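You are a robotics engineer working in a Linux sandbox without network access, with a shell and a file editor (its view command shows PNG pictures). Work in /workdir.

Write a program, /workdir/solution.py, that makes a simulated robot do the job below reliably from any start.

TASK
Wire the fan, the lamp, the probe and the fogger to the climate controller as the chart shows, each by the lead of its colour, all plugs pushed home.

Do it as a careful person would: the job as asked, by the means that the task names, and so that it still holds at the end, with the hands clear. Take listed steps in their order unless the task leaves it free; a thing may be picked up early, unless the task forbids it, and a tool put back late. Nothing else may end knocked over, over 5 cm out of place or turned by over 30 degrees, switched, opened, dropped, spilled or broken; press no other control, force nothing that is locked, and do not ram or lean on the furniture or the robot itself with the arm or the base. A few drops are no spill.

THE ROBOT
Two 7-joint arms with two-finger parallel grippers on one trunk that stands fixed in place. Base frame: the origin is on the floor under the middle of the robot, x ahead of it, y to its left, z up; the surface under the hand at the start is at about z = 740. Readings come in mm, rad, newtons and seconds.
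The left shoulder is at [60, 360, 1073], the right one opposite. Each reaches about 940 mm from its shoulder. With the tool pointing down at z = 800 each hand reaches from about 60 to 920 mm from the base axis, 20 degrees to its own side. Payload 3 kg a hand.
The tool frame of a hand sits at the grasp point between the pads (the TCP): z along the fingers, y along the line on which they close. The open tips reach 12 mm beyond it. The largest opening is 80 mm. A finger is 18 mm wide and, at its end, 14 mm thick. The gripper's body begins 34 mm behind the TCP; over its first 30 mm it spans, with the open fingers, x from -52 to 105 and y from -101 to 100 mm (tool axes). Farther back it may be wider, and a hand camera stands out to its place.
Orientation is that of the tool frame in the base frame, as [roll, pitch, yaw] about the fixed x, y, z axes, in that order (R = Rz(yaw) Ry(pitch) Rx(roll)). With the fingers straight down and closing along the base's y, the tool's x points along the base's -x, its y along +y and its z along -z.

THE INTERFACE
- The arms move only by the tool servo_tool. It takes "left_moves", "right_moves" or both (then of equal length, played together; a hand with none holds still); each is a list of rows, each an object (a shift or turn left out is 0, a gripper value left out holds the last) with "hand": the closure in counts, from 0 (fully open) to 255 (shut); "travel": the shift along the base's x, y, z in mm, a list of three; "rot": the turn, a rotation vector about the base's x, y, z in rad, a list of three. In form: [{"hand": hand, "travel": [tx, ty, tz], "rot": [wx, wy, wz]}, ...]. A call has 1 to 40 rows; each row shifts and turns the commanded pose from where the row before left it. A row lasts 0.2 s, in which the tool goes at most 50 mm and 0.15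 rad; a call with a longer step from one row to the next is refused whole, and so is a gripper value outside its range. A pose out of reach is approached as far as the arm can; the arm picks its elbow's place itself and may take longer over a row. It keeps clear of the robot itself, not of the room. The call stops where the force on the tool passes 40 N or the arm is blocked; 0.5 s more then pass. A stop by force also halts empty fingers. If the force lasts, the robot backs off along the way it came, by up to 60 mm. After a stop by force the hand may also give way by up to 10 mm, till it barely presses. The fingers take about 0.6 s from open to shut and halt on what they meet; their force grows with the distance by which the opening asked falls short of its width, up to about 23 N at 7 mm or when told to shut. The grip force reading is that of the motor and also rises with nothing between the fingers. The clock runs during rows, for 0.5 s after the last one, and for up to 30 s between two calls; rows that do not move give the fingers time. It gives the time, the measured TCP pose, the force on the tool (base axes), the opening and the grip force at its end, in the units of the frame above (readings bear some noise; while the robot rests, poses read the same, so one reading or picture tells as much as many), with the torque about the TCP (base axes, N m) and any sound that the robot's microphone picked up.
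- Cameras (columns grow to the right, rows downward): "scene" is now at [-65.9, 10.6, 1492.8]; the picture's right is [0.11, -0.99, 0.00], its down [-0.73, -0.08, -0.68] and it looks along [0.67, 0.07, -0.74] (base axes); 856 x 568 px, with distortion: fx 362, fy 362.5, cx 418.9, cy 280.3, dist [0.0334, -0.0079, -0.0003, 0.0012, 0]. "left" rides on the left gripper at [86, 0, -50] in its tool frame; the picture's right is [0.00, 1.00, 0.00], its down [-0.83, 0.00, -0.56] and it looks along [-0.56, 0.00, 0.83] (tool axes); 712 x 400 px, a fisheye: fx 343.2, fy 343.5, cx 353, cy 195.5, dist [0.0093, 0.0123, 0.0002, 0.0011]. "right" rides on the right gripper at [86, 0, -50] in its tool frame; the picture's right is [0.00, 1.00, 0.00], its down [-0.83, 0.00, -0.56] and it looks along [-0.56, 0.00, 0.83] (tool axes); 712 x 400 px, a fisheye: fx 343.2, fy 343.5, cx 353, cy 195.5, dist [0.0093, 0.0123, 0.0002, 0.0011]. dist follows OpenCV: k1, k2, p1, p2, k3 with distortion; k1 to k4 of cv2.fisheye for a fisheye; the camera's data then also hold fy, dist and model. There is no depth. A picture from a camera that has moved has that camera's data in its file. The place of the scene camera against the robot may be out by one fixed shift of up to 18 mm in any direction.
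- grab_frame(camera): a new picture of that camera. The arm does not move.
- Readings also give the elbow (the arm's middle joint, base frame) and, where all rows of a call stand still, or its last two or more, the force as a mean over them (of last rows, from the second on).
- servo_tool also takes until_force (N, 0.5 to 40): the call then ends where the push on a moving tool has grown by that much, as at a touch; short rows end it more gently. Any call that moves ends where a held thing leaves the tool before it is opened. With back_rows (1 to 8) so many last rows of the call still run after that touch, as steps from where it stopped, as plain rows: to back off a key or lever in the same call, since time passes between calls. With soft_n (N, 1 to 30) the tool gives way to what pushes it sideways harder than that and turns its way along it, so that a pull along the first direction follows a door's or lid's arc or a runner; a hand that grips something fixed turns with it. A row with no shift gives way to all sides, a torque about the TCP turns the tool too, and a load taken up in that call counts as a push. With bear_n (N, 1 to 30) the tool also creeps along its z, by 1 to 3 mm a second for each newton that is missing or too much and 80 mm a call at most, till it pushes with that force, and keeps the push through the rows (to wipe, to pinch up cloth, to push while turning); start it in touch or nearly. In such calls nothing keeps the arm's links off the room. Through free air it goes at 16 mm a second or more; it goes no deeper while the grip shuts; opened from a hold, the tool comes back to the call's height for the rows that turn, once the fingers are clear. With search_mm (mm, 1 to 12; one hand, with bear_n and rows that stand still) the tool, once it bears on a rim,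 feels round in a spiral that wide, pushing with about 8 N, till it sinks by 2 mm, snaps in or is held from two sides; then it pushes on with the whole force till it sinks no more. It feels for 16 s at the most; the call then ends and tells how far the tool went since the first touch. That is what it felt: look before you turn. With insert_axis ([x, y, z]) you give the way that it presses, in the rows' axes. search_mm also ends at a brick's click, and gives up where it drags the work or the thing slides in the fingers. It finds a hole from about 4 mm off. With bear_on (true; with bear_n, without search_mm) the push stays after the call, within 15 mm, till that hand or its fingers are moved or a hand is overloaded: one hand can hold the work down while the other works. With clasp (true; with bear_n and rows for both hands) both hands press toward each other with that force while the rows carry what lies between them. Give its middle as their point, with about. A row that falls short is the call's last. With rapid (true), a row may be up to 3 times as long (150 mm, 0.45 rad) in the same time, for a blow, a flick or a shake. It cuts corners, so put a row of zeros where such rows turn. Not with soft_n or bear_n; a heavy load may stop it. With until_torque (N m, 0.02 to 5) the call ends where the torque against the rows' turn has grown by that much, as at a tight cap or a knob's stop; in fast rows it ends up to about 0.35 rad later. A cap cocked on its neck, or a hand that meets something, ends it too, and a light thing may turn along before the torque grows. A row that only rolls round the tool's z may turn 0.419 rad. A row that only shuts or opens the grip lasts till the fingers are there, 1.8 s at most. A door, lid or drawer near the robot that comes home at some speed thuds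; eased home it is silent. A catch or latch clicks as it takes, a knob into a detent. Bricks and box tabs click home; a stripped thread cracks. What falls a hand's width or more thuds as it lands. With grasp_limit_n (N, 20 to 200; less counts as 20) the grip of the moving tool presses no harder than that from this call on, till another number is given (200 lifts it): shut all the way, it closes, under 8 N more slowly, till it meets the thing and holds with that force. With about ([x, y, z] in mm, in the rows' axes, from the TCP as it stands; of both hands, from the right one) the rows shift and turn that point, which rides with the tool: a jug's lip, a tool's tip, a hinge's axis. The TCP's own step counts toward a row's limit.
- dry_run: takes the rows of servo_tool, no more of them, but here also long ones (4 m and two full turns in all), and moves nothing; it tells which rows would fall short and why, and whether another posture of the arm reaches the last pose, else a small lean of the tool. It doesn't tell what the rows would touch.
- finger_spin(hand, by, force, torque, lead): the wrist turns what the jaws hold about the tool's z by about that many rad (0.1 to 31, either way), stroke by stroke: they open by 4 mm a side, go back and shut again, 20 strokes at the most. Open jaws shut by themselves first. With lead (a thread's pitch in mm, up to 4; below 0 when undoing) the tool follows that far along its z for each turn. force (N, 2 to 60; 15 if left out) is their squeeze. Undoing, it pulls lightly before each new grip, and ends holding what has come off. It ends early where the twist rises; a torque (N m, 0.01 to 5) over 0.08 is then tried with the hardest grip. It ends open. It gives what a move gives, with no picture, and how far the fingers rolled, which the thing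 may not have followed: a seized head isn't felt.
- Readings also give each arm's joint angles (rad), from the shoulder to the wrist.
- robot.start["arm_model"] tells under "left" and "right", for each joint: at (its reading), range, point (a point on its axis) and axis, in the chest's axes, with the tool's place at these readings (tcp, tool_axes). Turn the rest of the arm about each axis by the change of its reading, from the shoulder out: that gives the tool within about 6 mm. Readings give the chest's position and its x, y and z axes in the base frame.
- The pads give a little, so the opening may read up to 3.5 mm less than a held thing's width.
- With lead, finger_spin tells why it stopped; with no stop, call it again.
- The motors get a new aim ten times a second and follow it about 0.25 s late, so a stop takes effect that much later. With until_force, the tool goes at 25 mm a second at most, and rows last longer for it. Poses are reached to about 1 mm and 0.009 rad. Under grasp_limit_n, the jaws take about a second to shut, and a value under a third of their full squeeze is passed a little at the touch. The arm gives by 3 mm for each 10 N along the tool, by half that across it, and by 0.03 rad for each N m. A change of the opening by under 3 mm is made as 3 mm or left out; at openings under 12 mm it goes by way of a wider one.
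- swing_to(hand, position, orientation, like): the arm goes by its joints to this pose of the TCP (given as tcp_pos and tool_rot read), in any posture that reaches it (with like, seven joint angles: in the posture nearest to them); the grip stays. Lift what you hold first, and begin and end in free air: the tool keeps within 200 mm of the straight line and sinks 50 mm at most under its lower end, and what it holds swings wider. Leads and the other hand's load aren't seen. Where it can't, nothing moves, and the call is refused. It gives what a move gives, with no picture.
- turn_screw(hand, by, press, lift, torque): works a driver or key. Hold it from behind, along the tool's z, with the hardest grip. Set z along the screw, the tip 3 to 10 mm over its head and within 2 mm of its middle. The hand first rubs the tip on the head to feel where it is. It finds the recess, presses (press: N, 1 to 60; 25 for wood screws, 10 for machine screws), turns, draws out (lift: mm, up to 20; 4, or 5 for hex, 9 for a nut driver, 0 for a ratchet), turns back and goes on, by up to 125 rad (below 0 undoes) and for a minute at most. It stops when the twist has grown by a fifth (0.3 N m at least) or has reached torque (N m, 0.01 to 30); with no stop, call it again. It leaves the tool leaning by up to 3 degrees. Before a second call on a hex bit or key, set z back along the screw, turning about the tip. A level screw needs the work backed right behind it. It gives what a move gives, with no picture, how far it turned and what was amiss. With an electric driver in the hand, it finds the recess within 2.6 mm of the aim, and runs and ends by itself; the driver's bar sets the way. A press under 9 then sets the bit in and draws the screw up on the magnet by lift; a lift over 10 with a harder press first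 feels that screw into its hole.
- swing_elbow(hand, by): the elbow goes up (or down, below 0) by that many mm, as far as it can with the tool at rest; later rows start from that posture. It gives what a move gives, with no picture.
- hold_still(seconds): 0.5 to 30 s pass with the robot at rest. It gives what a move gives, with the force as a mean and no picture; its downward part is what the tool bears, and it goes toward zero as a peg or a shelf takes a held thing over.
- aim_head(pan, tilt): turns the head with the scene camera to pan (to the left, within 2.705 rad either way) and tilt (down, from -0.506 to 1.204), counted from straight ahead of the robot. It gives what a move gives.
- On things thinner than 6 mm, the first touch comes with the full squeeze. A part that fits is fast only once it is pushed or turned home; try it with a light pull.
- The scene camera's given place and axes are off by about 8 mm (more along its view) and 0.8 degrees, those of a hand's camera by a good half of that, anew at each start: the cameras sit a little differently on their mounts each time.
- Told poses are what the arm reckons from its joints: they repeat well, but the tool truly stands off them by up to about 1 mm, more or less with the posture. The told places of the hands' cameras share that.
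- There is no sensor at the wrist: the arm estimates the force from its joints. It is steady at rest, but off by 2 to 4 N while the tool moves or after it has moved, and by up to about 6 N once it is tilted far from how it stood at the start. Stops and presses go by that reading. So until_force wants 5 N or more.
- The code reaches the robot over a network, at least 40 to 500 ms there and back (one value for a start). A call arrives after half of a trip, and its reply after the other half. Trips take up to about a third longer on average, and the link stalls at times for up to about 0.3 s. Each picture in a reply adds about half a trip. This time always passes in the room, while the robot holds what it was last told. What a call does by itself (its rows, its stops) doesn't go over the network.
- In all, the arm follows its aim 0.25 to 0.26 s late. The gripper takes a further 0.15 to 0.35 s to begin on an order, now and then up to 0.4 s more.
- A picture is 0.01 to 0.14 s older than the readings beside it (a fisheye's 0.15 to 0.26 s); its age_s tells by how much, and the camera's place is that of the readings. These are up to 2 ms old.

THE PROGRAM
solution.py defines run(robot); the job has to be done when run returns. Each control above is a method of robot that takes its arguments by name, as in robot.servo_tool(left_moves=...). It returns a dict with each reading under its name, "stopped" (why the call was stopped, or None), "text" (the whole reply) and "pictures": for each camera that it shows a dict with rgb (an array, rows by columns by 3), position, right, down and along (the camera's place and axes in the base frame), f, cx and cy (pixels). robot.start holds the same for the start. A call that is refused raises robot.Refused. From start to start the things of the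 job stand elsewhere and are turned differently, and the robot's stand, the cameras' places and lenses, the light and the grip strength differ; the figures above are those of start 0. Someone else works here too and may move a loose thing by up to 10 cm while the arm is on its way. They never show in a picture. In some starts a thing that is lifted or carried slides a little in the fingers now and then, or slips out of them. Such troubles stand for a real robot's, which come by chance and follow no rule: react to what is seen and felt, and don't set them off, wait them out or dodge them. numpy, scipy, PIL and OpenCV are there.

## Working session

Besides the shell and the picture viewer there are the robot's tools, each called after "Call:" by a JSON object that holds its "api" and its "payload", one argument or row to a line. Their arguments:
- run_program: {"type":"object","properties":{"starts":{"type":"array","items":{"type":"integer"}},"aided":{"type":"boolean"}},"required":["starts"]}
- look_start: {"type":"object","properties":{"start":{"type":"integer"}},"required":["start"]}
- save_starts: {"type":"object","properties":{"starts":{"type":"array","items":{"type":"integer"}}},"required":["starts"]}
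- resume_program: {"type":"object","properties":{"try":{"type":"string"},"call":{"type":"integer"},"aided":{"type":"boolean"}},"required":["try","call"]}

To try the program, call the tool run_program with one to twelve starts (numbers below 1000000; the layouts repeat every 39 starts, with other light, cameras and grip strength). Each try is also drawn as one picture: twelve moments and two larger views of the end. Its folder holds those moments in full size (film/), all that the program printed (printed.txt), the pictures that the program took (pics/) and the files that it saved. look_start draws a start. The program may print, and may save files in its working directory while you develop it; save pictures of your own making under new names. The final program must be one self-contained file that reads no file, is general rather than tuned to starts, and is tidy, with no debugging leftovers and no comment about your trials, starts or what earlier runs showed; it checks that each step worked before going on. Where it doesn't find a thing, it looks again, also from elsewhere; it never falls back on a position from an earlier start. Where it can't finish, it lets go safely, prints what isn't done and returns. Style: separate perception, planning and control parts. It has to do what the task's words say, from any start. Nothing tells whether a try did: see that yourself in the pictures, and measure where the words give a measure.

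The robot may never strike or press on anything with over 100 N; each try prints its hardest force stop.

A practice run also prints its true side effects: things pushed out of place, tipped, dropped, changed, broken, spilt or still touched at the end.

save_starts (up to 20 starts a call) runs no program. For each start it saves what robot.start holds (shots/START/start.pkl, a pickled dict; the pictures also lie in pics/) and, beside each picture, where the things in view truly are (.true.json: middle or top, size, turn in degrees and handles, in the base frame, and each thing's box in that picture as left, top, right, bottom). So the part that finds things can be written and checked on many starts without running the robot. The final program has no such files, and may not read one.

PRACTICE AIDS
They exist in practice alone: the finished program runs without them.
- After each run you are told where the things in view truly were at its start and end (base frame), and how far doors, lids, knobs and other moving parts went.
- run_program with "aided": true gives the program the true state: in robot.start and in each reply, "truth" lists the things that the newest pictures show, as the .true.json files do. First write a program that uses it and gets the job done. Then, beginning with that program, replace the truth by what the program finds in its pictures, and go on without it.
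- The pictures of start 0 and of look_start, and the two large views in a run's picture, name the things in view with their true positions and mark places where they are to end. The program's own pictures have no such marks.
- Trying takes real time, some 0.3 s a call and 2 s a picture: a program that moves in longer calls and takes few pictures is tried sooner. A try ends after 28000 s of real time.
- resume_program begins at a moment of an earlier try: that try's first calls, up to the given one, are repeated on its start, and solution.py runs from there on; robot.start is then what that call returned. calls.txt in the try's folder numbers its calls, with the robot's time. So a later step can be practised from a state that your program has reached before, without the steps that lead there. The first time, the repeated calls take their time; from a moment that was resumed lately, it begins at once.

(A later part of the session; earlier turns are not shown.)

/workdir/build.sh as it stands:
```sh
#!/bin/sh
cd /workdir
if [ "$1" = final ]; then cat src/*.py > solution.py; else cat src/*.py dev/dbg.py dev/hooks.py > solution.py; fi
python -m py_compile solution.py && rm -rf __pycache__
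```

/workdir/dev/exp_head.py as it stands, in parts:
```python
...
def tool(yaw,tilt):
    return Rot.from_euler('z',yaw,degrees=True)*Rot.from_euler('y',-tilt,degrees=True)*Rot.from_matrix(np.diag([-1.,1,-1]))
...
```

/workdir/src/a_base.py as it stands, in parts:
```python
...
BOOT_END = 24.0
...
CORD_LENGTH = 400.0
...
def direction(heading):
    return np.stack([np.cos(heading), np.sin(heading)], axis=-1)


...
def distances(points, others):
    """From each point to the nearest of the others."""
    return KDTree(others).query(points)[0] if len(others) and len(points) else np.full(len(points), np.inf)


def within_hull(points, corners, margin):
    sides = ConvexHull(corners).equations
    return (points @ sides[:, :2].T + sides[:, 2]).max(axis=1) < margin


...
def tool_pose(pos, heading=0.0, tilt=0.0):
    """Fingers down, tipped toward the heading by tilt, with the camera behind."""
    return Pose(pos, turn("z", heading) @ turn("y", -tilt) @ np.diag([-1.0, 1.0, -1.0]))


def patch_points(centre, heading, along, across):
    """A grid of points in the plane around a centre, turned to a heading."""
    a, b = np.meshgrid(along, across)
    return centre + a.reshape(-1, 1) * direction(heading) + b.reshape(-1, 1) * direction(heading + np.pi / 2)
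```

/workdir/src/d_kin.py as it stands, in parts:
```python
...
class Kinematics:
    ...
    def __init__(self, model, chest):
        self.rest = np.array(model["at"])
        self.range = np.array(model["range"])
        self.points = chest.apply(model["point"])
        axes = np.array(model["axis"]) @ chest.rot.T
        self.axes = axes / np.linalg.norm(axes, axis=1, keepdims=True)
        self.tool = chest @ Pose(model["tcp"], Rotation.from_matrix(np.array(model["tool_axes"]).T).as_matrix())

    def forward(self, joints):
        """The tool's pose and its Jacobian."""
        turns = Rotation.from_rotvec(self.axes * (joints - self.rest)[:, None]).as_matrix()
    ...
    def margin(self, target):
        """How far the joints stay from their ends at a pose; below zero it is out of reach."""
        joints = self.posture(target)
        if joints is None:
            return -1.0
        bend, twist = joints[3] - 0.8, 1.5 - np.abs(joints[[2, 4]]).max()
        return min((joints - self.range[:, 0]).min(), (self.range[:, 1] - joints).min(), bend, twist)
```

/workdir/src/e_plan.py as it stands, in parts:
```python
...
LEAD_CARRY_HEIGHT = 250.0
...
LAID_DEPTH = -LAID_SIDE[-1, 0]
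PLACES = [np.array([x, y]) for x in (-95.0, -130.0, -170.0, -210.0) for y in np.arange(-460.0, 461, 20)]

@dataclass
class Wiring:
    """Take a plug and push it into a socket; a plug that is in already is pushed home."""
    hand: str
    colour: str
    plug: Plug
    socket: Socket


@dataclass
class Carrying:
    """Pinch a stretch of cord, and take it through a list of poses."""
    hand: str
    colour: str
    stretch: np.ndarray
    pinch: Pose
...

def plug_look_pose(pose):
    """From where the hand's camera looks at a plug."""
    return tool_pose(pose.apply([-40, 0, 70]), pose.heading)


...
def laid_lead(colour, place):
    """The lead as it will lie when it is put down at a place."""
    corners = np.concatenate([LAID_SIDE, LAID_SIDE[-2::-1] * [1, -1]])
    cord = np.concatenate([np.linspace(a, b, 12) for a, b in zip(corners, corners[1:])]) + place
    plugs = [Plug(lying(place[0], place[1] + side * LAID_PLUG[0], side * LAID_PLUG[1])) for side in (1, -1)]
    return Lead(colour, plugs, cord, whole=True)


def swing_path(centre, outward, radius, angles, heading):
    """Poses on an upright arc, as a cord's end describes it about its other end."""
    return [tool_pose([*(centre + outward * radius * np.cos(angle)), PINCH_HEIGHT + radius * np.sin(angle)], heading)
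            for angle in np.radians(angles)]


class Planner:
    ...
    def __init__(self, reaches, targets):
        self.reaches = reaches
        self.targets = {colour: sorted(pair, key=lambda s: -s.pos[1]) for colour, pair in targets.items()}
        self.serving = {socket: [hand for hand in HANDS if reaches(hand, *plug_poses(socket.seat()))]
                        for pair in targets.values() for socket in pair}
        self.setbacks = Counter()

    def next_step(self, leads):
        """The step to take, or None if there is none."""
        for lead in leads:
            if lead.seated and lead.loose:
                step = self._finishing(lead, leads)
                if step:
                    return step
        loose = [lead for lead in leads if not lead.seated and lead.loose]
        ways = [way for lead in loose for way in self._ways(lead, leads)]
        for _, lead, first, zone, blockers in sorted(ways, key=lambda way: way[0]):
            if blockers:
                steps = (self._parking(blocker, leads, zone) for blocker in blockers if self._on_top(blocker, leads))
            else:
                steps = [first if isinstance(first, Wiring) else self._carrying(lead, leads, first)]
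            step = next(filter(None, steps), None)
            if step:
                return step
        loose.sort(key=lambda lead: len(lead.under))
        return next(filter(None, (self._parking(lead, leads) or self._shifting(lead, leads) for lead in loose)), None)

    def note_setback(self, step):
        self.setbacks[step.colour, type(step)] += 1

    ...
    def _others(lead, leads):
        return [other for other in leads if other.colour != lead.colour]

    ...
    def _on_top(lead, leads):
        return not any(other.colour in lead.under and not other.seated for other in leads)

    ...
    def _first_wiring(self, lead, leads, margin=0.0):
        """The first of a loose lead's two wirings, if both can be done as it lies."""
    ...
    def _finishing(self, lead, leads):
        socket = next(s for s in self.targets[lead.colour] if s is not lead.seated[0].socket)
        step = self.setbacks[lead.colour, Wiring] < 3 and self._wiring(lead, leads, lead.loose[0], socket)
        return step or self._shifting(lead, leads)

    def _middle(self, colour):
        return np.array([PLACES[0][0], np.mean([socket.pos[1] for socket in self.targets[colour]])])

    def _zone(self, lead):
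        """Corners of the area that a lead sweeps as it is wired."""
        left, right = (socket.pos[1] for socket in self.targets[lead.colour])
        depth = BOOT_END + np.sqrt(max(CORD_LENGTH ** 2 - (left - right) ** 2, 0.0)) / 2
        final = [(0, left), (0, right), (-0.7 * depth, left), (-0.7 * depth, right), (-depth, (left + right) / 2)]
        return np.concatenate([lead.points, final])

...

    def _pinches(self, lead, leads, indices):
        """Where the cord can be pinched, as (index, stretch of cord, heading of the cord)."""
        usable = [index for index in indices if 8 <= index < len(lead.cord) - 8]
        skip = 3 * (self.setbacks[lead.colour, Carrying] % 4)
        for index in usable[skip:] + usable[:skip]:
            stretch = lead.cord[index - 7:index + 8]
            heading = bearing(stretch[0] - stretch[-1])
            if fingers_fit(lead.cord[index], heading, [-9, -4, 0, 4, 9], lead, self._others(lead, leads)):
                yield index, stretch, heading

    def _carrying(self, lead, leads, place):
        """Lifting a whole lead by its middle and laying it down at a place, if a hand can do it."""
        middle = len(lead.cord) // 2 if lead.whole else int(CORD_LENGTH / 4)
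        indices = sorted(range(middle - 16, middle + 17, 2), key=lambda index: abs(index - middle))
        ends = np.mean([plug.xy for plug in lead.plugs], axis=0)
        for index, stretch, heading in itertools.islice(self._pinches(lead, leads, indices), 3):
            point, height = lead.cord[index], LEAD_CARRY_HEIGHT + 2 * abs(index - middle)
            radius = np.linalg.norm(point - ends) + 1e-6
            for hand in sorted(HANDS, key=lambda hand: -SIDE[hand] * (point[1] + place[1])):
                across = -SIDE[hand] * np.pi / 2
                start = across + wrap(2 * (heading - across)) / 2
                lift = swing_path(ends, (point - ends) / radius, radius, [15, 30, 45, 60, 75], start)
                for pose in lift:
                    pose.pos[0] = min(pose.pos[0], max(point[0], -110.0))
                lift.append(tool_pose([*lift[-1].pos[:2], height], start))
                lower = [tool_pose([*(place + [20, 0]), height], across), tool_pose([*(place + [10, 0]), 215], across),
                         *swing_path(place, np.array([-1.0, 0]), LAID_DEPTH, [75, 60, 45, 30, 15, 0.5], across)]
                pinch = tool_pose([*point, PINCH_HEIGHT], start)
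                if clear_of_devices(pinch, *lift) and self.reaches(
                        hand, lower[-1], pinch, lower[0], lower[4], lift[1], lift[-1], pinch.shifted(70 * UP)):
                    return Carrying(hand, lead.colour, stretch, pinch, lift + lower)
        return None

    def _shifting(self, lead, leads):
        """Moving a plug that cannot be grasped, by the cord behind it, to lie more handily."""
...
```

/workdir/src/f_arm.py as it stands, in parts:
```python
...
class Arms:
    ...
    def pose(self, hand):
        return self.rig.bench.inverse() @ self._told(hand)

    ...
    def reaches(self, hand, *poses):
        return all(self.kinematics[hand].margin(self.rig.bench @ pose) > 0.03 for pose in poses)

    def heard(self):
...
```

```bash
cd /workdir && python - <<'E'
p='src/e_plan.py'; s=open(p).read()
a=s.index('    def next_step(self, leads):'); b=s.index('    def note_setback')
s=s[:a]+'''    def next_step(self, leads):
        """The step to take, or None if there is none."""
        return next(filter(None, self._steps(leads)), None)

    def _steps(self, leads):
        """Possible steps, best first; None stands for one that cannot be done."""
        for lead in leads:
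            if lead.seated and lead.loose:
                yield self._finishing(lead, leads)
        loose = [lead for lead in leads if lead.loose and not lead.seated]
        ways = [way for lead in loose for way in self._ways(lead, leads)]
        for way in sorted(ways, key=lambda way: way.effort):
            for blocker in way.blockers:
                if self._on_top(blocker, leads):
                    yield self._parking(blocker, leads, way.zone)
            if not way.blockers:
                yield way.wiring or self._carrying(way.lead, leads, way.place)
        for lead in sorted(loose, key=lambda lead: len(lead.under) + self.makeshifts[lead.colour]):
            self.makeshifts[lead.colour] += 1
            yield self._parking(lead, leads) or self._shifting(lead, leads)

'''+s[b:]
s=s.replace("        self.setbacks = Counter()\n","        self.setbacks, self.makeshifts = Counter(), Counter()\n")
s=s.replace('''def plug_look_pose(''','''@dataclass
class Way:
    """A way to wire a loose lead: as it lies, or from a better place, once the blockers have left its zone."""
    lead: Lead
    zone: np.ndarray
    blockers: list
    wiring: Wiring = None
    place: np.ndarray = None

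    @property
    def effort(self):
        return len(self.blockers) + (0.0 if self.wiring else 0.9)


def plug_look_pose(''')
a=s.index('    def _zone(self, lead):'); b=s.index('    def _pinches(')
s=s[:a]+'''    def _places(self, lead):
        """Places to carry a lead to, nearest to its sockets first, with how far off they are."""
        now = np.mean([plug.xy for plug in lead.plugs], axis=0)
        places = [(np.abs((place - self._middle(lead.colour)) * [2, 1]).sum(), place) for place in PLACES
                  if len(lead.plugs) < 2 or not lead.whole or np.linalg.norm(place - now) > 25]
        return sorted(places, key=lambda item: item[0])

    def _zone(self, lead):
        """Corners of the area that a lead and the fingers sweep as it is wired."""
        left, right = (socket.pos[1] for socket in self.targets[lead.colour])
        depth = BOOT_END + np.sqrt(max(CORD_LENGTH ** 2 - (left - right) ** 2, 0.0)) / 2
        final = [(0, left), (0, right), (-0.7 * depth, left), (-0.7 * depth, right), (-depth, (left + right) / 2)]
        fingers = [patch_points(plug.xy, plug.pose.heading, [-12, 8], [-20, 20]) for plug in lead.plugs]
        return np.concatenate([lead.points, final, *fingers])

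    def _blockers(self, lead, leads, zone):
        """The loose leads that must be moved before a lead is wired within a zone."""
        loose = [other for other in leads if other.loose and not other.seated]
        found = [other for other in self._others(lead, loose)
                 if other.colour in lead.under or within_hull(other.points, zone, 15).any()]
        for blocker in found:
            found += [other for other in loose if other.colour in blocker.under and other not in found]
        return found

    def _ways(self, lead, leads):
        wired = [other for other in leads if other.seated]
        if self.setbacks[lead.colour, Wiring] < 2 and not any(other.colour in lead.under for other in wired):
            wiring, zone = self._first_wiring(lead, wired), self._zone(lead)
            if wiring:
                yield Way(lead, zone, self._blockers(lead, leads, zone), wiring=wiring)
        ready = ((place, laid) for _, place in self._places(lead)[:70] for laid in [laid_lead(lead.colour, place)]
                 if self._can_let_go(laid, wired) and self._first_wiring(laid, wired, margin=12.0))
        for place, laid in itertools.islice(ready, 0, 7, 3):
            yield Way(lead, self._zone(laid), self._blockers(lead, leads, self._zone(laid)), place=place)

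    @staticmethod
    def _can_let_go(laid, others):
        """Whether the fingers and the plugs come down on bare table."""
        spots = [laid.cord[len(laid.cord) // 2]] + [plug.xy for plug in laid.plugs]
        return all((distances(spots, other.points) > [40, 20, 20]).all() for other in others)

    def _parking(self, lead, leads, zone=None):
        """Carrying a lead to a free place outside a zone, best out of everything's way."""
        others = self._others(lead, leads)
        zones = [self._zone(laid_lead(other.colour, self._middle(other.colour))) for other in others if not other.wired]
        free = []
        for cost, place in self._places(lead):
            laid = laid_lead(lead.colour, place)
            touched = [other for other in others if within_hull(other.points, laid.points, 25).any()]
            if (all(other.wired for other in touched) and self._can_let_go(laid, others)
                    and (zone is None or not within_hull(laid.points, zone, 25).any())):
                crossed = sum(within_hull(laid.points, other, 25).any() for other in zones)
                free.append((cost + 100 * len(touched) + 400 * crossed, place))
        places = [place for _, place in sorted(free, key=lambda item: item[0])]
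        return next(filter(None, (self._carrying(lead, leads, place) for place in places[:60:2])), None)

'''+s[b:]
s=s.replace("range(middle - 16, middle + 17, 2)","range(middle - 36, middle + 37, 2)")
s=s.replace('''            point, height = lead.cord[index], LEAD_CARRY_HEIGHT + 2 * abs(index - middle)
            radius = np.linalg.norm(point - ends) + 1e-6
''','''            point, extra = lead.cord[index], 2 * abs(index - middle)
            radius, height = np.linalg.norm(point - ends) + 1e-6, LEAD_CARRY_HEIGHT + extra
''')
s=s.replace('''                lower = [tool_pose([*(place + [20, 0]), height], across), tool_pose([*(place + [10, 0]), 215], across),
                         *swing_path(place, np.array([-1.0, 0]), LAID_DEPTH, [75, 60, 45, 30, 15, 0.5], across)]
''','''                lower = [tool_pose([*(place + [20, 0]), height], across),
                         tool_pose([*(place + [10, 0]), height - 35], across),
                         *swing_path(place, direction(np.pi), LAID_DEPTH + extra, [75, 60, 45, 30, 15, 0.5], across)]
''')
open(p,'w').write(s)
p='src/f_arm.py'; s=open(p).read()
s=s.replace('''        return all(self.kinematics[hand].margin(self.rig.bench @ pose) > 0.03 for pose in poses)
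''','''        return all(self.kinematics[hand].reaches(self.rig.bench @ pose) for pose in poses)
''')
open(p,'w').write(s)
p='src/d_kin.py'; s=open(p).read()
s=s.replace('''        bend, twist = joints[3] - 0.8, 1.5 - np.abs(joints[[2, 4]]).max()
        return min((joints - self.range[:, 0]).min(), (self.range[:, 1] - joints).min(), bend, twist)
''','''        bend, twist = joints[3] - 0.8, 1.5 - np.abs(joints[[2, 4]]).max()
        return min((joints - self.range[:, 0]).min(), (self.range[:, 1] - joints).min(), bend, twist)

    def reaches(self, target):
        key = (*np.round(target.pos), *np.round(target.rot.ravel(), 2))
        if key not in self.known:
            self.known[key] = self.margin(target) > 0.03
        return self.known[key]
''').replace('''as_matrix())

    def forward''','''as_matrix())
        self.known = {}

    def forward''')
open(p,'w').write(s)
E
python dev/t5.py; ./build.sh
```

```text
{172: ['left'], 63: ['left', 'right'], 282: ['left'], 19: ['left', 'right'], -25: ['left', 'right'], -289: ['right'], -69: ['left', 'right'], -179: ['left', 'right']}
  carry blue left [-95. 360.] 0.6
  wire red right -179 0.0
  carry yellow right [ -95. -440.] 0.4
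  carry green left [ -95. -160.] 0.4
  carry blue left [-95. 120.] 0.1
  wire blue left 63 0.1
  carry green right [ -95. -280.] 0.3
  wire green right -25 0.1
  carry yellow right [-95.  60.] 0.5
  wire yellow left 282 0.1
{179: ['left'], 70: ['left', 'right'], 289: ['left'], 26: ['left', 'right'], -18: ['left', 'right'], -282: ['right'], -63: ['left', 'right'], -172: ['left', 'right']}
  carry green left [-95. 380.] 0.8
  carry blue left [-95. 160.] 0.1
  wire blue left 70 0.1
  carry green left [-210. -260.] 0.7
  carry red right [ -95. -420.] 0.3
  carry yellow left [-95. 280.] 0.1
  wire yellow left 26 0.1
  carry green right [ -95. -160.] 0.0
  wire green right -18 0.1
  carry red right [ -95. -140.] 0.1
  wire red right -63 0.1
{180: ['left'], 70: ['left', 'right'], 291: ['left'], 26: ['left', 'right'], -18: ['left', 'right'], -281: ['right'], -62: ['left', 'right'], -171: ['left', 'right']}
  carry blue right [ -95. -360.] 0.5
  carry red right [ -95. -120.] 0.1
  wire red right -62 0.1
  carry yellow right [ -95. -160.] 0.4
  carry blue right [-95.  60.] 0.1
  wire blue left 180 0.1
  carry green left [-95. 440.] 0.9
  carry yellow left [-95. 280.] 0.1
  wire yellow left 26 0.1
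  carry green left [ -95. -160.] 0.4
  wire green right -18 0.1
{180: ['left'], 71: ['left'], 290: ['left'], 27: ['left', 'right'], -18: ['left', 'right'], -280: ['right'], -62: ['left', 'right'], -170: ['left', 'right']}
  carry green right [ -95. -380.] 0.5
  carry red left [-143.  380.] 0.3
  carry yellow left [-95. 160.] 0.1
  wire yellow left 27 0.1
  carry blue left [-95. 140.] 0.2
  wire blue left 71 0.1
  carry green right [ -95. -140.] 0.0
  wire green right -280 0.1
  carry red left [ -95. -140.] 0.2
  wire red right -62 0.1
```

Call:
{"api": "run_program", "payload": {
  "starts": [0,4,14,20],
  "aided": true
}}

```text
start 0: the program ran to its end; ended at 709 s after 320 calls; force stops 0; side effects: none; picture: runs/014_start0/film.png
truly, at the start (base frame, mm): blue lead middle [503.0, -96.0, 744.0]; blue plug middle [626.0, -50.0, 747.0], turned -97.0 degrees; blue plug middle [614.0, -170.0, 747.0], turned -96.0 degrees; yellow lead middle [529.0, 120.0, 744.0]; yellow plug middle [639.0, 193.0, 747.0], turned -81.0 degrees; yellow plug middle [653.0, 73.0, 747.0], turned -84.0 degrees; green lead middle [608.0, 219.0, 743.0]; green plug middle [731.0, 270.0, 747.0], turned -94.0 degrees; green plug middle [724.0, 151.0, 747.0], turned -94.0 degrees; red lead middle [579.0, -31.0, 743.0]; red plug middle [703.0, 18.0, 747.0], turned -91.0 degrees; red plug middle [690.0, -101.0, 747.0], turned -96.0 degrees
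truly, at the end (base frame, mm): blue lead middle [604.0, 156.0, 756.0]; blue plug middle [720.0, 215.0, 773.0], turned -90.0 degrees; blue plug middle [720.0, 105.0, 772.0], turned -88.0 degrees; yellow lead middle [616.0, 191.0, 752.0]; yellow plug middle [715.0, 325.0, 770.0], turned -90.0 degrees; yellow plug middle [721.0, 61.0, 772.0], turned -88.0 degrees; green lead middle [617.0, -113.0, 757.0]; green plug middle [723.0, 18.0, 772.0], turned -90.0 degrees; green plug middle [721.0, -245.0, 772.0], turned -89.0 degrees; red lead middle [605.0, -83.0, 753.0]; red plug middle [720.0, -26.0, 772.0], turned -90.0 degrees; red plug middle [721.0, -135.0, 772.0], turned -90.0 degrees
red lead: the right hand fell short by 7 mm and 0.00 rad
yellow lead: the left hand fell short by 10 mm and 0.02 rad
green lead: the right hand fell short by 9 mm and 0.03 rad
blue lead: the left hand fell short by 8 mm and 0.01 rad
cB wR wR cY cG cY wY wY cG cG wG wG cB wB wB n home 4

start 4: the program ran to its end; ended at 882 s after 430 calls; force stops 0; side effects: none; picture: runs/014_start4/film.png
truly, at the start (base frame, mm): blue lead middle [470.0, -189.0, 743.0]; blue plug middle [593.0, -142.0, 747.0], turned -96.0 degrees; blue plug middle [580.0, -261.0, 747.0], turned -96.0 degrees; yellow lead middle [569.0, -38.0, 743.0]; yellow plug middle [642.0, 72.0, 747.0], turned -61.0 degrees; yellow plug middle [701.0, -33.0, 747.0], turned -61.0 degrees; green lead middle [537.0, 258.0, 743.0]; green plug middle [671.0, 256.0, 747.0], turned -117.0 degrees; green plug middle [616.0, 149.0, 747.0], turned -117.0 degrees; red lead middle [656.0, -90.0, 746.0]; red plug middle [793.0, -77.0, 747.0], turned -116.0 degrees; red plug middle [740.0, -185.0, 747.0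], turned -116.0 degrees
truly, at the end (base frame, mm): blue lead middle [603.0, 163.0, 753.0]; blue plug middle [719.0, 215.0, 772.0], turned -90.0 degrees; blue plug middle [720.0, 106.0, 772.0], turned -91.0 degrees; yellow lead middle [617.0, 191.0, 758.0]; yellow plug middle [720.0, 324.0, 772.0], turned -87.0 degrees; yellow plug middle [721.0, 62.0, 772.0], turned -90.0 degrees; green lead middle [617.0, -112.0, 759.0]; green plug middle [723.0, 18.0, 772.0], turned -90.0 degrees; green plug middle [721.0, -245.0, 772.0], turned -89.0 degrees; red lead middle [604.0, -95.0, 756.0]; red plug middle [720.0, -26.0, 772.0], turned -90.0 degrees; red plug middle [721.0, -135.0, 772.0], turned -90.0 degrees
blue lead: the left hand fell short by 9 mm and 0.01 rad
blue lead: the left hand fell short by 11 mm and 0.02 rad
red lead: the right hand fell short by 10 mm and 0.01 rad
red lead: the right hand fell short by 10 mm and 0.01 rad
yellow lead: the left hand fell short by 9 mm and 0.01 rad
green lead: the right hand fell short by 11 mm and 0.01 rad
green lead: the right hand fell short by 8 mm and 0.03 rad
cG cB wB wB cR cY cR wR wR cG cY cY wY wY cG cG cG cG cG wG wG n home 1

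start 14: the program ran to its end; ended at 857 s after 429 calls; force stops 0; side effects: none; picture: runs/014_start14/film.png
truly, at the start (base frame, mm): blue lead middle [477.0, -145.0, 743.0]; blue plug middle [567.0, -48.0, 747.0], turned -70.0 degrees; blue plug middle [609.0, -161.0, 747.0], turned -70.0 degrees; yellow lead middle [568.0, 73.0, 743.0]; yellow plug middle [643.0, 182.0, 747.0], turned -61.0 degrees; yellow plug middle [698.0, 77.0, 747.0], turned -62.0 degrees; green lead middle [555.0, 362.0, 743.0]; green plug middle [689.0, 347.0, 747.0], turned -123.0 degrees; green plug middle [623.0, 246.0, 747.0], turned -123.0 degrees; red lead middle [580.0, -19.0, 745.0]; red plug middle [704.0, 27.0, 747.0], turned -94.0 degrees; red plug middle [689.0, -92.0, 747.0], turned -96.0 degrees
truly, at the end (base frame, mm): blue lead middle [603.0, 162.0, 755.0]; blue plug middle [721.0, 215.0, 773.0], turned -90.0 degrees; blue plug middle [721.0, 106.0, 772.0], turned -89.0 degrees; yellow lead middle [619.0, 195.0, 755.0]; yellow plug middle [720.0, 325.0, 773.0], turned -90.0 degrees; yellow plug middle [720.0, 62.0, 773.0], turned -91.0 degrees; green lead middle [613.0, -113.0, 757.0]; green plug middle [718.0, 18.0, 772.0], turned -90.0 degrees; green plug middle [719.0, -245.0, 772.0], turned -91.0 degrees; red lead middle [604.0, -82.0, 753.0]; red plug middle [720.0, -26.0, 772.0], turned -90.0 degrees; red plug middle [720.0, -135.0, 772.0], turned -89.0 degrees
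red lead: the right hand fell short by 7 mm and 0.01 rad
yellow lead: the left hand fell short by 9 mm and 0.01 rad
blue lead: the left hand fell short by 10 mm and 0.01 rad
blue lead: the left hand fell short by 9 mm and 0.01 rad
green lead: the right hand fell short by 19 mm and 0.15 rad
green lead: the right hand fell short by 9 mm and 0.01 rad
cB cR wR wR cG cY wY wY cB wB wB cG cG cG cG wG wG n home 2

start 20: the program crashed; ended at 488 s after 231 calls; force stops 0; side effects: none; picture: runs/014_start20/film.png
truly, at the start (base frame, mm): blue lead middle [502.0, -131.0, 743.0]; blue plug middle [590.0, -32.0, 747.0], turned -68.0 degrees; blue plug middle [634.0, -143.0, 747.0], turned -68.0 degrees; yellow lead middle [564.0, 98.0, 743.0]; yellow plug middle [692.0, 133.0, 747.0], turned -102.0 degrees; yellow plug middle [667.0, 15.0, 747.0], turned -102.0 degrees; green lead middle [476.0, 265.0, 743.0]; green plug middle [607.0, 296.0, 747.0], turned -103.0 degrees; green plug middle [579.0, 179.0, 747.0], turned -103.0 degrees; red lead middle [581.0, 42.0, 744.0]; red plug middle [696.0, 89.0, 747.0], turned -88.0 degrees; red plug middle [701.0, -30.0, 747.0], turned -88.0 degrees
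truly, at the end (base frame, mm): blue lead middle [487.0, 237.0, 743.0]; blue plug middle [572.0, 304.0, 747.0], turned -95.0 degrees; blue plug middle [633.0, 206.0, 747.0], turned -79.0 degrees; yellow lead middle [620.0, 242.0, 753.0]; yellow plug middle [721.0, 375.0, 772.0], turned -90.0 degrees; yellow plug middle [720.0, 112.0, 772.0], turned -89.0 degrees; green lead middle [504.0, -174.0, 756.0]; green plug middle [619.0, -107.0, 747.0], turned -90.0 degrees; green plug middle [611.0, -233.0, 747.0], turned -85.0 degrees; red lead middle [605.0, -14.0, 755.0]; red plug middle [720.0, 24.0, 773.0], turned -90.0 degrees; red plug middle [721.0, -85.0, 772.0], turned -90.0 degrees
yellow lead: the left hand fell short by 9 mm and 0.01 rad
blue lead: the left hand fell short by 168 mm and 0.03 rad
blue lead: the left hand fell short by 171 mm and 0.05 rad
blue lead: the left hand fell short by 172 mm and 0.05 rad
red lead: the right hand fell short by 10 mm and 0.01 rad
red lead: the right hand fell short by 7 mm and 0.01 rad
green lead: the left hand fell short by 181 mm and 0.00 rad
cR cG cY wY wY cB cB cB cB cR wR wR cG home 1
Traceback (most recent call last):
  File "solution.py", line 1529, in run
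    try: _run(robot)
         ~~~~^^^^^^^
  File "solution.py", line 1438, in run
    job.wire_all()
    ~~~~~~~~~~~~^^
  File "solution.py", line 1432, in wire_all
    self.take_step(step)
    ~~~~~~~~~~~~~~^^^^^^
  File "solution.py", line 1423, in take_step
    self.rise(step.hand)
    ~~~~~~~~~^^^^^^^^^^^
  File "solution.py", line 1407, in rise
    self.arms.move(hand, pose.shifted([0, 0, 50]), tool_pose([min(pose.pos[0], -90), pose.pos[1], TRAVEL_HEIGHT],
    ~~~~~~~~~~~~~~^^^^^^^^^^^^^^^^^^^^^^^^^^^^^^^^^^^^^^^^^^^^^^^^^^^^^^^^^^^^^^^^^^^^^^^^^^^^^^^^^^^^^^^^^^^^^^^
  File "solution.py", line 1188, in move
    self.move_both({hand: path}, **options)
    ~~~~~~~~~~~~~~^^^^^^^^^^^^^^^^^^^^^^^^^
  File "solution.py", line 1185, in move_both
    raise Trouble(f"the {hand} hand fell short by {distance:.0f} mm and {angle:.2f} rad")
<run_path>.Trouble: the left hand fell short by 34 mm and 0.00 rad
```

```bash
cd /workdir && cat > dev/lg.sh <<'E'
#!/bin/sh
# lg.sh run-folder [from to] : condensed log
sed -E 's/(left|right) joints allow a turn about the tool.s z of: \[[^]]*\]( \| )?//g; s/servo_tool //; s/; the commanded pose[^|]*//; s/the force on the tool changed by as much as was asked/touch/; s/_moves//g; s/stops so far[^|]*//' runs/$1/log.txt | awk -v a=${2:-0} -v b=${3:-99999} '{ if ($1 ~ /^[0-9]+$/) n=$1; if (n>=a && n<=b) print }' | cut -c1-${W:-260}
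E
chmod +x dev/lg.sh; dev/lg.sh 014_start0 38 85; for s in 0 4 14; do echo; grep -E '^## (near|held|  nom|seat)' runs/014_start$s/log.txt | sed 's/array//g' | paste -sd' ' | sed 's/## near/\n/g; s/## *//g' ; done
```

```text
38 71.7 {'left': 7, 'right': 7} ([453.6, 444.6, 1039.7], [1.3, -0.1, 0.8], 80.1) ([455.4, -355.0, 1040.4], [0.0, 0.1, -1.4], 80.1)  
39 grab left
40 grab right
## [2] call 40 views 4 plan 0.1s wire right red [ -45. -147.] -2 -> -181 | r02w y02w g02w<y b02w
41 80.1 {'right': 16} ([651.1, -100.5, 817.2], [0.5, -2.1, -1.5], 24.6)  
42 grab right
## near red (array([-0.2,  0.2,  0. ]), np.float64(-3.0), np.float64(0.8)) err [ 0.5 -0.2  0.   1.4]
43 82.7 {'right': 6} ([683.1, -101.0, 814.7], [0.8, -2.2, 2.0], 24.6)  
44 84.3 {'right': 4} ([683.0, -100.0, 774.1], [0.6, -0.6, 3.4], 24.6)  
45 86.6 {'right': 8, 'until_force': 8.0} ([683.9, -101.7, 755.7], [0.1, 0.4, 2.4], 24.6)  
46 87.8 {'right': 1} ([683.7, -101.3, 755.8], [0.5, -0.3, 2.6], 13.5)  
47 89.4 {'right': 4} ([682.9, -100.5, 814.5], [0.6, -1.4, 0.1], 13.5)  
48 91.1 {'right': 5} ([687.8, -135.4, 780.7], [1.2, -1.5, 0.7], 13.5)  
49 grab right
## held [ 2.4  0.4 -0.7] [-0.   2.1 -0. ] err [ 2.8 -0.  -0.4  1. ]
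##   nominal err [ 0.3 -0.4  0.2  1. ]
50 92.7 {'right': 2} ([694.3, -134.9, 780.2], [-1.3, -1.1, 2.0], 13.5)  
51 95.2 {'right': 12, 'until_force': 8.0} ([704.3, -134.9, 779.3], [-0.3, 0.0, 2.2], 13.5) STOP stopped in row 9 (right hand): touch
52 99.2 {'right': 4, 'bear_n': 22.0, 'search_mm': 4.0} ([714.0, -135.1, 781.2], [-3.4, -1.9, 0.6], 13.5) STOP stopped in row 4 (right hand): it sank and bears again, or is held from two sides| heard: snap | stopped in row 4 (right hand): it sank and bears agai
53 100.6 {'right': 1} ([714.0, -135.1, 781.2], [-2.2, -1.3, 0.6], 24.6)  
54 102.7 {'right': 7} ([681.9, -134.7, 841.9], [0.9, -0.1, -1.2], 24.6)  
55 grab right
## seat red -181 [ 1.1  0.2 -0.6] true [ 0.5 -0.2 -0.2  0.2]
56 105.1 {'right': 6} ([646.2, -134.8, 989.9], [-0.7, -0.8, 0.1], 24.6)  
57 106.7 {'right': 4} ([586.0, -154.1, 1039.7], [1.3, -1.4, -1.3], 24.6)  
58 109.0 {'left': 7, 'right': 7} ([584.5, 245.3, 1039.6], [0.3, 0.8, 1.6], 80.1) ([585.8, -155.3, 1039.8], [1.5, -0.7, -1.0], 80.1)  
59 grab left
60 grab right
61 112.0 {'left': 7, 'right': 7} ([454.3, 445.0, 1040.4], [1.0, 0.6, -0.6], 80.1) ([456.4, -355.2, 1040.1], [-0.6, -0.6, -2.2], 80.1)  
62 grab left
63 grab right
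## [3] call 63 views 4 plan 0.0s wire right red [-31.4 -27.8] 4 -> -72 | r11 y02w g02w<y b02w
64 120.6 {'right': 18} ([664.6, 15.7, 816.5], [0.4, -1.0, 0.6], 24.6)  
65 grab right
## near red (array([-0.5, -0.1,  0. ]), np.float64(-3.6), np.float64(0.83)) err [ 0.5 -0.3  0.   1.4]
66 123.2 {'right': 6} ([696.1, 17.8, 814.7], [-2.1, -2.0, 1.3], 24.6)  
67 124.8 {'right': 4} ([696.0, 18.0, 774.0], [-0.5, -1.1, 2.2], 24.6)  
68 127.2 {'right': 8, 'until_force': 8.0} ([696.1, 17.7, 755.2], [0.0, -1.3, 2.8], 24.6)  
69 128.6 {'right': 1} ([696.2, 17.5, 755.2], [0.2, -1.6, 2.1], 13.5)  
70 130.1 {'right': 4} ([695.9, 17.8, 814.9], [-0.5, -0.4, 1.3], 13.5)  
71 132.1 {'right': 6} ([688.5, -26.5, 780.0], [0.1, -0.6, 0.8], 13.5)  
72 grab right
## held [2.9 0.5 0.1] [-0. -0.  0.] err [ 3.9  0.1 -0.4  0.4]
##   nominal err [ 1.  -0.4 -0.5  0.4]
73 133.7 {'right': 2} ([694.2, -25.5, 781.0], [-0.3, -0.3, 0.8], 13.5)  
74 136.8 {'right': 12, 'until_force': 8.0} ([707.7, -26.3, 780.4], [1.3, -1.9, 0.7], 13.5) STOP stopped in row 12 (right hand): touch
75 145.7 {'right': 4, 'bear_n': 22.0, 'search_mm': 4.0} ([710.2, -26.9, 783.1], [1.4, 0.1, 0.3], 13.5) STOP stopped in row 4 (right hand): it sank and bears again, or is held from two sides| stopped in row 4 (right hand): it sank and bears again, or is held fr
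76 147.2 {'right': 4, 'bear_n': 30.0} ([714.2, -26.3, 782.6], [-21.0, -5.7, 5.4], 13.5)  heard: snap
77 149.4 {'right': 1} ([714.2, -26.3, 782.7], [-1.6, -1.1, 2.3], 24.6)  
78 151.6 {'right': 7} ([688.6, -26.9, 842.1], [-0.4, -2.5, -1.0], 24.6)  
## !! red lead: the right hand fell short by 7 mm and 0.00 rad
79 153.6 {'right': 6} ([645.6, -26.9, 990.2], [0.0, -0.6, 0.3], 24.6)  
80 155.4 {'right': 5} ([586.1, -154.4, 1039.5], [-0.4, -1.4, -0.5], 24.6)  
81 157.5 {'left': 7, 'right': 7} ([584.1, 245.2, 1040.0], [-1.1, 0.0, 0.3], 80.1) ([585.9, -154.7, 1039.6], [0.4, -1.4, 0.2], 80.1)  
82 grab left
83 grab right
84 160.5 {'left': 7, 'right': 7} ([454.0, 445.1, 1039.5], [0.9, 0.4, 0.6], 80.1) ([456.0, -355.1, 1040.4], [-1.9, 0.1, -1.0], 80.1)  
85 grab left


 red (([-0.2,  0.2,  0. ]), np.float64(-3.0), np.float64(0.8)) err [ 0.5 -0.2  0.   1.4] held [ 2.4  0.4 -0.7] [-0.   2.1 -0. ] err [ 2.8 -0.  -0.4  1. ] nominal err [ 0.3 -0.4  0.2  1. ] seat red -181 [ 1.1  0.2 -0.6] true [ 0.5 -0.2 -0.2  0.2] 
 red (([-0.5, -0.1,  0. ]), np.float64(-3.6), np.float64(0.83)) err [ 0.5 -0.3  0.   1.4] held [2.9 0.5 0.1] [-0. -0.  0.] err [ 3.9  0.1 -0.4  0.4] nominal err [ 1.  -0.4 -0.5  0.4] 
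 yellow (([ 0.2, -0.4,  0. ]), np.float64(1.8), np.float64(0.8)) err [ 0.7  0.6  0.  -0.3] held [ 2.6 -0.9  0.3] [-0.   0.6 -0. ] err [2.9 0.  1.  1.4] nominal err [0.2 1.  0.6 1.4] 
 yellow (([ 0.1, -1.2,  0. ]), np.float64(1.8), np.float64(0.8)) err [ 0.1  0.5  0.  -1. ] held [ 2.2 -0.6 -0.2] [-0.   0.6  0. ] err [3.  0.5 0.9 1. ] nominal err [0.8 1.2 1.  1. ] seat yellow 17 [-0.  -0.9 -0.1] true [ 0.7  1.4 -0.  -1.8] 
 green (([-0.4,  0.5,  0. ]), np.float64(2.9), np.float64(0.67)) err [-1.3 -0.2  0.  -2.8] held [ 6.4  0.3 -1.2] [-0.   0.9  0. ] err [ 4.7  0.1 -0.5 -0.8] nominal err [-1.7 -0.1  0.6 -0.8] seat green -27 [-0.9 -0.3 -0.1] true [ 0.7  0.2 -0.1  0.2] 
 green (([0.3, 0.5, 0. ]), np.float64(-4.1), np.float64(0.74)) err [-0.3  0.3  0.   1.9] held [ 5.5  0.5 -1.2] [ 0.   0.7 -0. ] err [ 5.1  0.9 -1.2  1.1] nominal err [-0.5  0.3  0.   1.1] 
 blue (([ 0.9, -0.1,  0. ]), np.float64(5.4), np.float64(0.74)) err [ 1.  -0.5  0.  -2.4] held [ 3.6 -0.7  1. ] [-0.   0.6 -0. ] err [4.3 0.2 0.9 1.3] nominal err [ 0.8  0.9 -0.1  1.3] seat blue 61 [ 0.5 -1.1 -0.1] true [ 1.5  1.4 -0.8 -1.8] 
 blue (([ 0.6, -1.1,  0. ]), np.float64(-0.8), np.float64(0.8)) err [ 1.6 -0.2  0.  -0.1] held [ 3.6 -0.3  1.5] [ 0.   0.5 -0. ] err [4.9 0.2 1.5 0.2] nominal err [ 1.3  0.6 -0.1  0.2]


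 blue (([-0.3,  0.6,  0. ]), np.float64(4.9), np.float64(0.76)) err [-0.8 -0.4  0.  -1.8] held [ 4.4 -0.   0.4] [-0.  -0.4  0. ] err [ 2.9 -0.6 -0.3  0. ] nominal err [-1.6 -0.5 -0.7  0. ] 
 blue (([0.9, 0.6, 0. ]), np.float64(1.0), np.float64(0.8)) err [-0.4 -0.3  0.  -0.5] held [ 2.9 -0.3  0.3] [-0.  -1.1  0. ] err [ 2.3 -0.9  0.3  1.2] nominal err [-0.6 -0.5 -0.   1.2] 
 red (([-1.1,  0. ,  0. ]), np.float64(-0.8), np.float64(0.78)) err [-0.5 -0.5  0.   1.9] held [ 5.4 -0.5 -0.7] [-0. -2. -0.] err [ 4.9  0.4 -0.9  0.2] nominal err [-0.5  0.9 -0.   0.2] 
 red (([-0.5,  0.2,  0. ]), np.float64(-1.3), np.float64(0.78)) err [-0.5 -0.6  0.   0.6] held [ 5.  -0.6 -0.2] [-0.   0.6 -0. ] err [ 5.4  0.3 -0.8 -0.6] nominal err [ 0.4  1.  -0.6 -0.6] 
 yellow (([-1.8,  0. ,  0. ]), np.float64(-1.6), np.float64(0.8)) err [-2.3  0.3  0.   1.5] held [ 4.8 -0.4  0.5] [-0.  -0.8 -0. ] err [ 3.4 -1.1 -0.1 -0. ] nominal err [-1.4 -0.7 -0.5 -0. ] seat yellow 23 [-0.8  0.4 -0.1] true [ 0.4 -0.9  0.2  0.2] 
 yellow (([0.2, 0.7, 0. ]), np.float64(2.0), np.float64(0.85)) err [ 0.1  0.8  0.  -0.1] held [3.1 0.3 0.4] [ 0.  -0.3  0. ] err [ 2.7 -1.2 -0.1 -0.6] nominal err [-0.4 -1.5 -0.5 -0.6] 
 green (([-0.2,  0.8,  0. ]), np.float64(3.3), np.float64(0.8)) err [-1.4  0.   0.   0. ] held [ 7.7 -0.3 -0.1] [-0.  -0.4 -0. ] err [ 5.6  1.2 -0.8 -0.3] nominal err [-2.1  1.6 -0.6 -0.3] 
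 green (([0.2, 1.3, 0. ]), np.float64(-2.8), np.float64(0.61)) err [-1.2  0.5  0.   2.5] held [ 5.2 -0.5 -0.5] [-0.   0.1 -0. ] err [ 6.2  0.2 -0.7  1.3] nominal err [ 1.   0.8 -0.2  1.3]


 red (([0.2, 0.2, 0. ]), np.float64(-3.0), np.float64(0.8)) err [-0.9 -1.1  0.   1. ] held [ 3.6 -0.7 -0.2] [ 0.  -0.4  0. ] err [ 3.  -0.5 -0.2 -0.1] nominal err [-0.6  0.3  0.  -0.1] 
 red (([-0.6,  0.5,  0. ]), np.float64(-1.7), np.float64(0.8)) err [-2.1 -0.7  0.  -0.6] held [ 5.2 -0.5  0.2] [ 0.  -0.3 -0. ] err [ 4.2 -0.2 -0.2  0. ] nominal err [-1.   0.3 -0.4  0. ] seat red -173 [ 1.5 -0.1 -0.1] true [-0.1  0.4 -1.4 -1. ] 
 yellow (([-0.3,  0.7,  0. ]), np.float64(-1.6), np.float64(0.85)) err [ 0.3  0.7  0.  -0.3] held [ 5.   0.2 -0.1] [-0.   0.4  0. ] err [ 4.4 -0.1  0.2 -0.2] nominal err [-0.6 -0.3  0.3 -0.2] 
 yellow (([-0.1,  0.5,  0. ]), np.float64(0.5), np.float64(0.83)) err [-1.1  0.4  0.  -0.6] held [5.8 0.4 0.3] [ 0.  -0.6  0. ] err [ 5.1  0.5 -0.4 -0. ] nominal err [-0.7  0.2 -0.6 -0. ] seat yellow 25 [-0.2  0.2  0. ] true [ 0.4  0.1 -1.2  1. ] 
 blue (([-1. ,  0.4,  0. ]), np.float64(0.2), np.float64(0.8)) err [-1.6  0.3  0.  -0.9] held [6.3 0.  0.2] [ 0.  -0.5  0. ] err [ 5.1  0.6 -0.2 -0.1] nominal err [-1.2  0.6 -0.3 -0.1] 
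 blue (([-0.1, -0.3,  0. ]), np.float64(2.8), np.float64(0.76)) err [-1.5 -0.4  0.  -2.6] held [ 5.7  0.1 -0.8] [-0.  -0.7 -0. ] err [ 5.4 -0.  -0.1 -0. ] nominal err [-0.3 -0.1  0.8 -0. ] 
 green (([0.8, 1.5, 0. ]), np.float64(4.4), np.float64(0.72)) err [ 0.5 -0.3  0.  -3.3] held [ 2.  -0.8  0. ] [-0.   4.7 -0. ] err [ 1.9 -0.4  0.1  0.6] nominal err [-0.1  0.4  0.1  0.6] 
 green (([ 0.5, -0.3,  0. ]), np.float64(-6.3), np.float64(0.67)) err [ 0.5 -0.1  0.   1.7] held [ 1.3 -0.8  0.5] [-0.   1.3 -0. ] err [ 2.4 -0.3  0.8  0.9] nominal err [1.1 0.5 0.3 0.9]
```

```bash
cd /workdir && dev/lg.sh 014_start20 | grep -E -B3 '!!.*1[0-9][0-9] mm' | head -24;  dev/lg.sh 014_start20 | tail -5; grep -h '^## \[' runs/014_start{4,14}/log.txt
```

```text
118 grab right
## [6] call 118 views 4 plan 0.2s carry left blue [-295.8 -239.5] -> [-276.  160.] | r02w y20 g02w b02w
119 239.0 {'left': 24} ([439.5, -138.2, 990.5], [0.3, 0.2, -2.4], 23.8)  left hand out of reach, approached as far as the arm can: row 18 (row 18: the arm would meet the other arm; short by 15.0 mm and 0.035 rad) | 
## !! blue lead: the left hand fell short by 168 mm and 0.03 rad
--
126 grab right
## [7] call 126 views 4 plan 0.1s carry left blue [-290.2 -253.4] -> [-284.  160.] | r02w y20 g02w b02w
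127 254.4 {'left': 24} ([444.6, -138.3, 991.2], [1.3, 0.6, -0.7], 24.4)  left hand out of reach, approached as far as the arm can: row 18 (row 18: the arm would meet the other arm; short by 29.0 mm and 0.052 rad) | 
## !! blue lead: the left hand fell short by 171 mm and 0.05 rad
--
134 grab right
## [8] call 134 views 4 plan 0.1s carry left blue [-290.8 -250.6] -> [-288.  160.] | r02w y20 g02w b02w
135 269.3 {'left': 24} ([445.3, -137.2, 992.2], [1.0, -0.7, -0.8], 24.1)  left hand out of reach, approached as far as the arm can: row 18 (row 18: the arm would meet the other arm; short by 26.0 mm and 0.052 rad) | 
## !! blue lead: the left hand fell short by 172 mm and 0.05 rad
--
225 460.7 {'left': 1} ([457.6, 465.9, 752.4], [0.4, -0.4, -1.3], 2.9)  
226 469.3 {'left': 40} ([616.2, 43.7, 990.0], [1.2, 1.1, -1.0], 2.9)  
227 474.1 {'left': 33} ([515.8, -172.8, 910.7], [1.4, 0.7, -1.8], 2.9)  left hand out of reach, approached as far as the arm can: row 21 (row 21: the arm would meet the other arm; short by 16.0 mm and 0.0 rad) | 
## !! green lead: the left hand fell short by 181 mm and 0.00 rad
## !! green lead: the left hand fell short by 181 mm and 0.00 rad
228 474.9 {'left': 1, 'until_force': 15} ([515.8, -172.9, 910.8], [1.5, 0.6, -1.8], 2.9)  
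229 483.3 {'left': 39, 'until_force': 8.0} ([515.3, -172.9, 758.2], [-0.7, -1.1, -1.1], 2.9)  
230 484.5 {'left': 1} ([515.3, -172.8, 758.2], [-0.6, -1.1, -1.1], 23.8)  
231 487.5 {'left': 8} ([515.7, -172.3, 955.6], [0.8, -0.7, -1.4], 23.8)  left hand out of reach, approached as far as the arm can: row 7 (row 7: the arm would meet the other arm; short by 35.0 mm and 0.0 rad) | 
## [1] call 24 views 4 plan 0.9s carry left green [-262.9  248.9] -> [-276.  380.] | r02w y02w<r g02w b02w
## [2] call 40 views 4 plan 0.1s carry left blue [-331.9 -216.5] -> [-276.  160.] | r02w y02w<r g02w b02w
## [3] call 56 views 4 plan 0.1s wire left blue [-97.3 107.9] 3 -> 67 | r02w y02w<r g02w b02w
## [4] call 79 views 4 plan 0.0s wire left blue [-92.8 220.1] 12 -> 176 | r02w y02w<r g02w b11
## [5] call 102 views 4 plan 0.5s carry right red [-148.2  -98.1] -> [-276. -360.] | r02w y02w<r g02w b20
## [6] call 118 views 4 plan 0.4s carry left yellow [-228.5 -108.4] -> [-276.  160.] | r02w y02w g02w b20
## [7] call 134 views 4 plan 0.1s carry right red [-281.2 -356.5] -> [-276. -120.] | r02w y02w<b g02w b20
## [8] call 150 views 4 plan 0.1s wire right red [-84.  -80.4] -14 -> -65 | r02w y02w<b g02w b20
## [9] call 173 views 4 plan 0.0s wire right red [ -91.7 -170.8] 7 -> -174 | r11 y02w<b g02w b20
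## [10] call 196 views 4 plan 0.5s carry left green [-282.   389.9] -> [-276. -180.] | r20 y02w<b g02w b20
## [11] call 219 views 8 plan 0.1s carry left yellow [-283.7  156.9] -> [-276.  280.] | r20 y02w g02w<r<y b20
## [12] call 235 views 4 plan 0.2s carry left yellow [-288.3  282. ] -> [-276.  280.] | r20 y02w g02w<r<y b20
## [13] call 258 views 8 plan 0.2s wire left yellow [-91.1 221.1] 6 -> 23 | r20 y02w g02w<r<y b20
## [14] call 281 views 4 plan 0.0s wire left yellow [-85.2 309.9] 51 -> 287 | r20 y11 g02w<r<y b20
## [15] call 304 views 4 plan 0.1s carry right green [-291.3 -186.7] -> [-276. -300.] | r20 y20 g02w<r<y b20
## [16] call 320 views 4 plan 0.4s carry right green [-283.5 -294.3] -> [-276. -180.] | r20 y20 g02w b20
## [17] call 336 views 4 plan 0.1s carry right green [-281.8 -185.1] -> [-276. -300.] | r20 y20 g02w b20
## [18] call 352 views 4 plan 0.4s carry right green [-279.8 -294.6] -> [-276. -180.] | r20 y20 g02w b20
## [19] call 368 views 4 plan 0.1s carry right green [-281.  -185.4] -> [-276. -300.] | r20 y20 g02w b20
## [20] call 384 views 4 plan 0.1s wire right green [ -89.1 -239.9] -1 -> -21 | r20 y20 g02w b20
## [21] call 407 views 4 plan 0.0s wire right green [ -88.  -316.5] -50 -> -283 | r20 y20 g11 b20
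## [22] call 430 views 4 plan 0.0s none | r20 y20 g20 b20
## [1] call 24 views 4 plan 0.5s carry right blue [-319.  -210.7] -> [-276. -360.] | r02w<b y02w<r g02w b02w
## [2] call 40 views 4 plan 0.1s carry right red [-226.1  -51.4] -> [-276. -120.] | r02w y02w<r g02w b02w
## [3] call 56 views 4 plan 0.1s wire right red [-90.6 -83.4] -5 -> -64 | r02w y02w g02w b02w
## [4] call 79 views 4 plan 0.0s wire right red [ -92.7 -158.9] 11 -> -173 | r11 y02w g02w b02w
## [5] call 102 views 4 plan 0.4s carry left green [-238.5  363.2] -> [-276. -160.] | r20 y02w g02w b02w
## [6] call 125 views 8 plan 0.1s carry left yellow [-225.9   -2.7] -> [-276.  160.] | r20 y02w g02w b02w
## [7] call 148 views 8 plan 0.1s wire left yellow [-82.9 210.6] 1 -> 287 | r20 y02w g02w b02w
## [8] call 178 views 8 plan 0.0s wire left yellow [-96.1 108. ] -25 -> 25 | r20 y11 g02w b02w
## [9] call 208 views 8 plan 0.3s carry right blue [-278.5 -353.7] -> [-391.   80.] | r20 y20 g02w b02w
## [10] call 231 views 8 plan 0.2s wire left blue [-207.9   92. ] -21 -> 177 | r20 y20 g02w b02w
## [11] call 261 views 8 plan 0.0s wire left blue [-196.4   16. ] -62 -> 69 | r20 y20 g02w b11
## [12] call 291 views 8 plan 0.1s carry right green [-290.8 -147.1] -> [-276. -280.] | r20 y20 g02w b20
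## [13] call 314 views 8 plan 0.1s carry right green [-285.7 -279.3] -> [-276. -280.] | r20 y20 g02 b20
## [14] call 337 views 8 plan 0.1s carry right green [-277.8 -286.5] -> [-276. -280.] | r20 y20 g02 b20
## [15] call 360 views 8 plan 0.1s carry right green [-278.1 -279. ] -> [-276. -280.] | r20 y20 g02 b20
## [16] call 383 views 8 plan 0.1s wire right green [ -85.6 -237. ] -12 -> -19 | r20 y20 g02w b20
## [17] call 406 views 4 plan 0.0s wire right green [ -85.7 -305.9] -48 -> -283 | r20 y20 g11<r<y b20
## [18] call 429 views 4 plan 0.0s none | r20 y20 g20 b20
```

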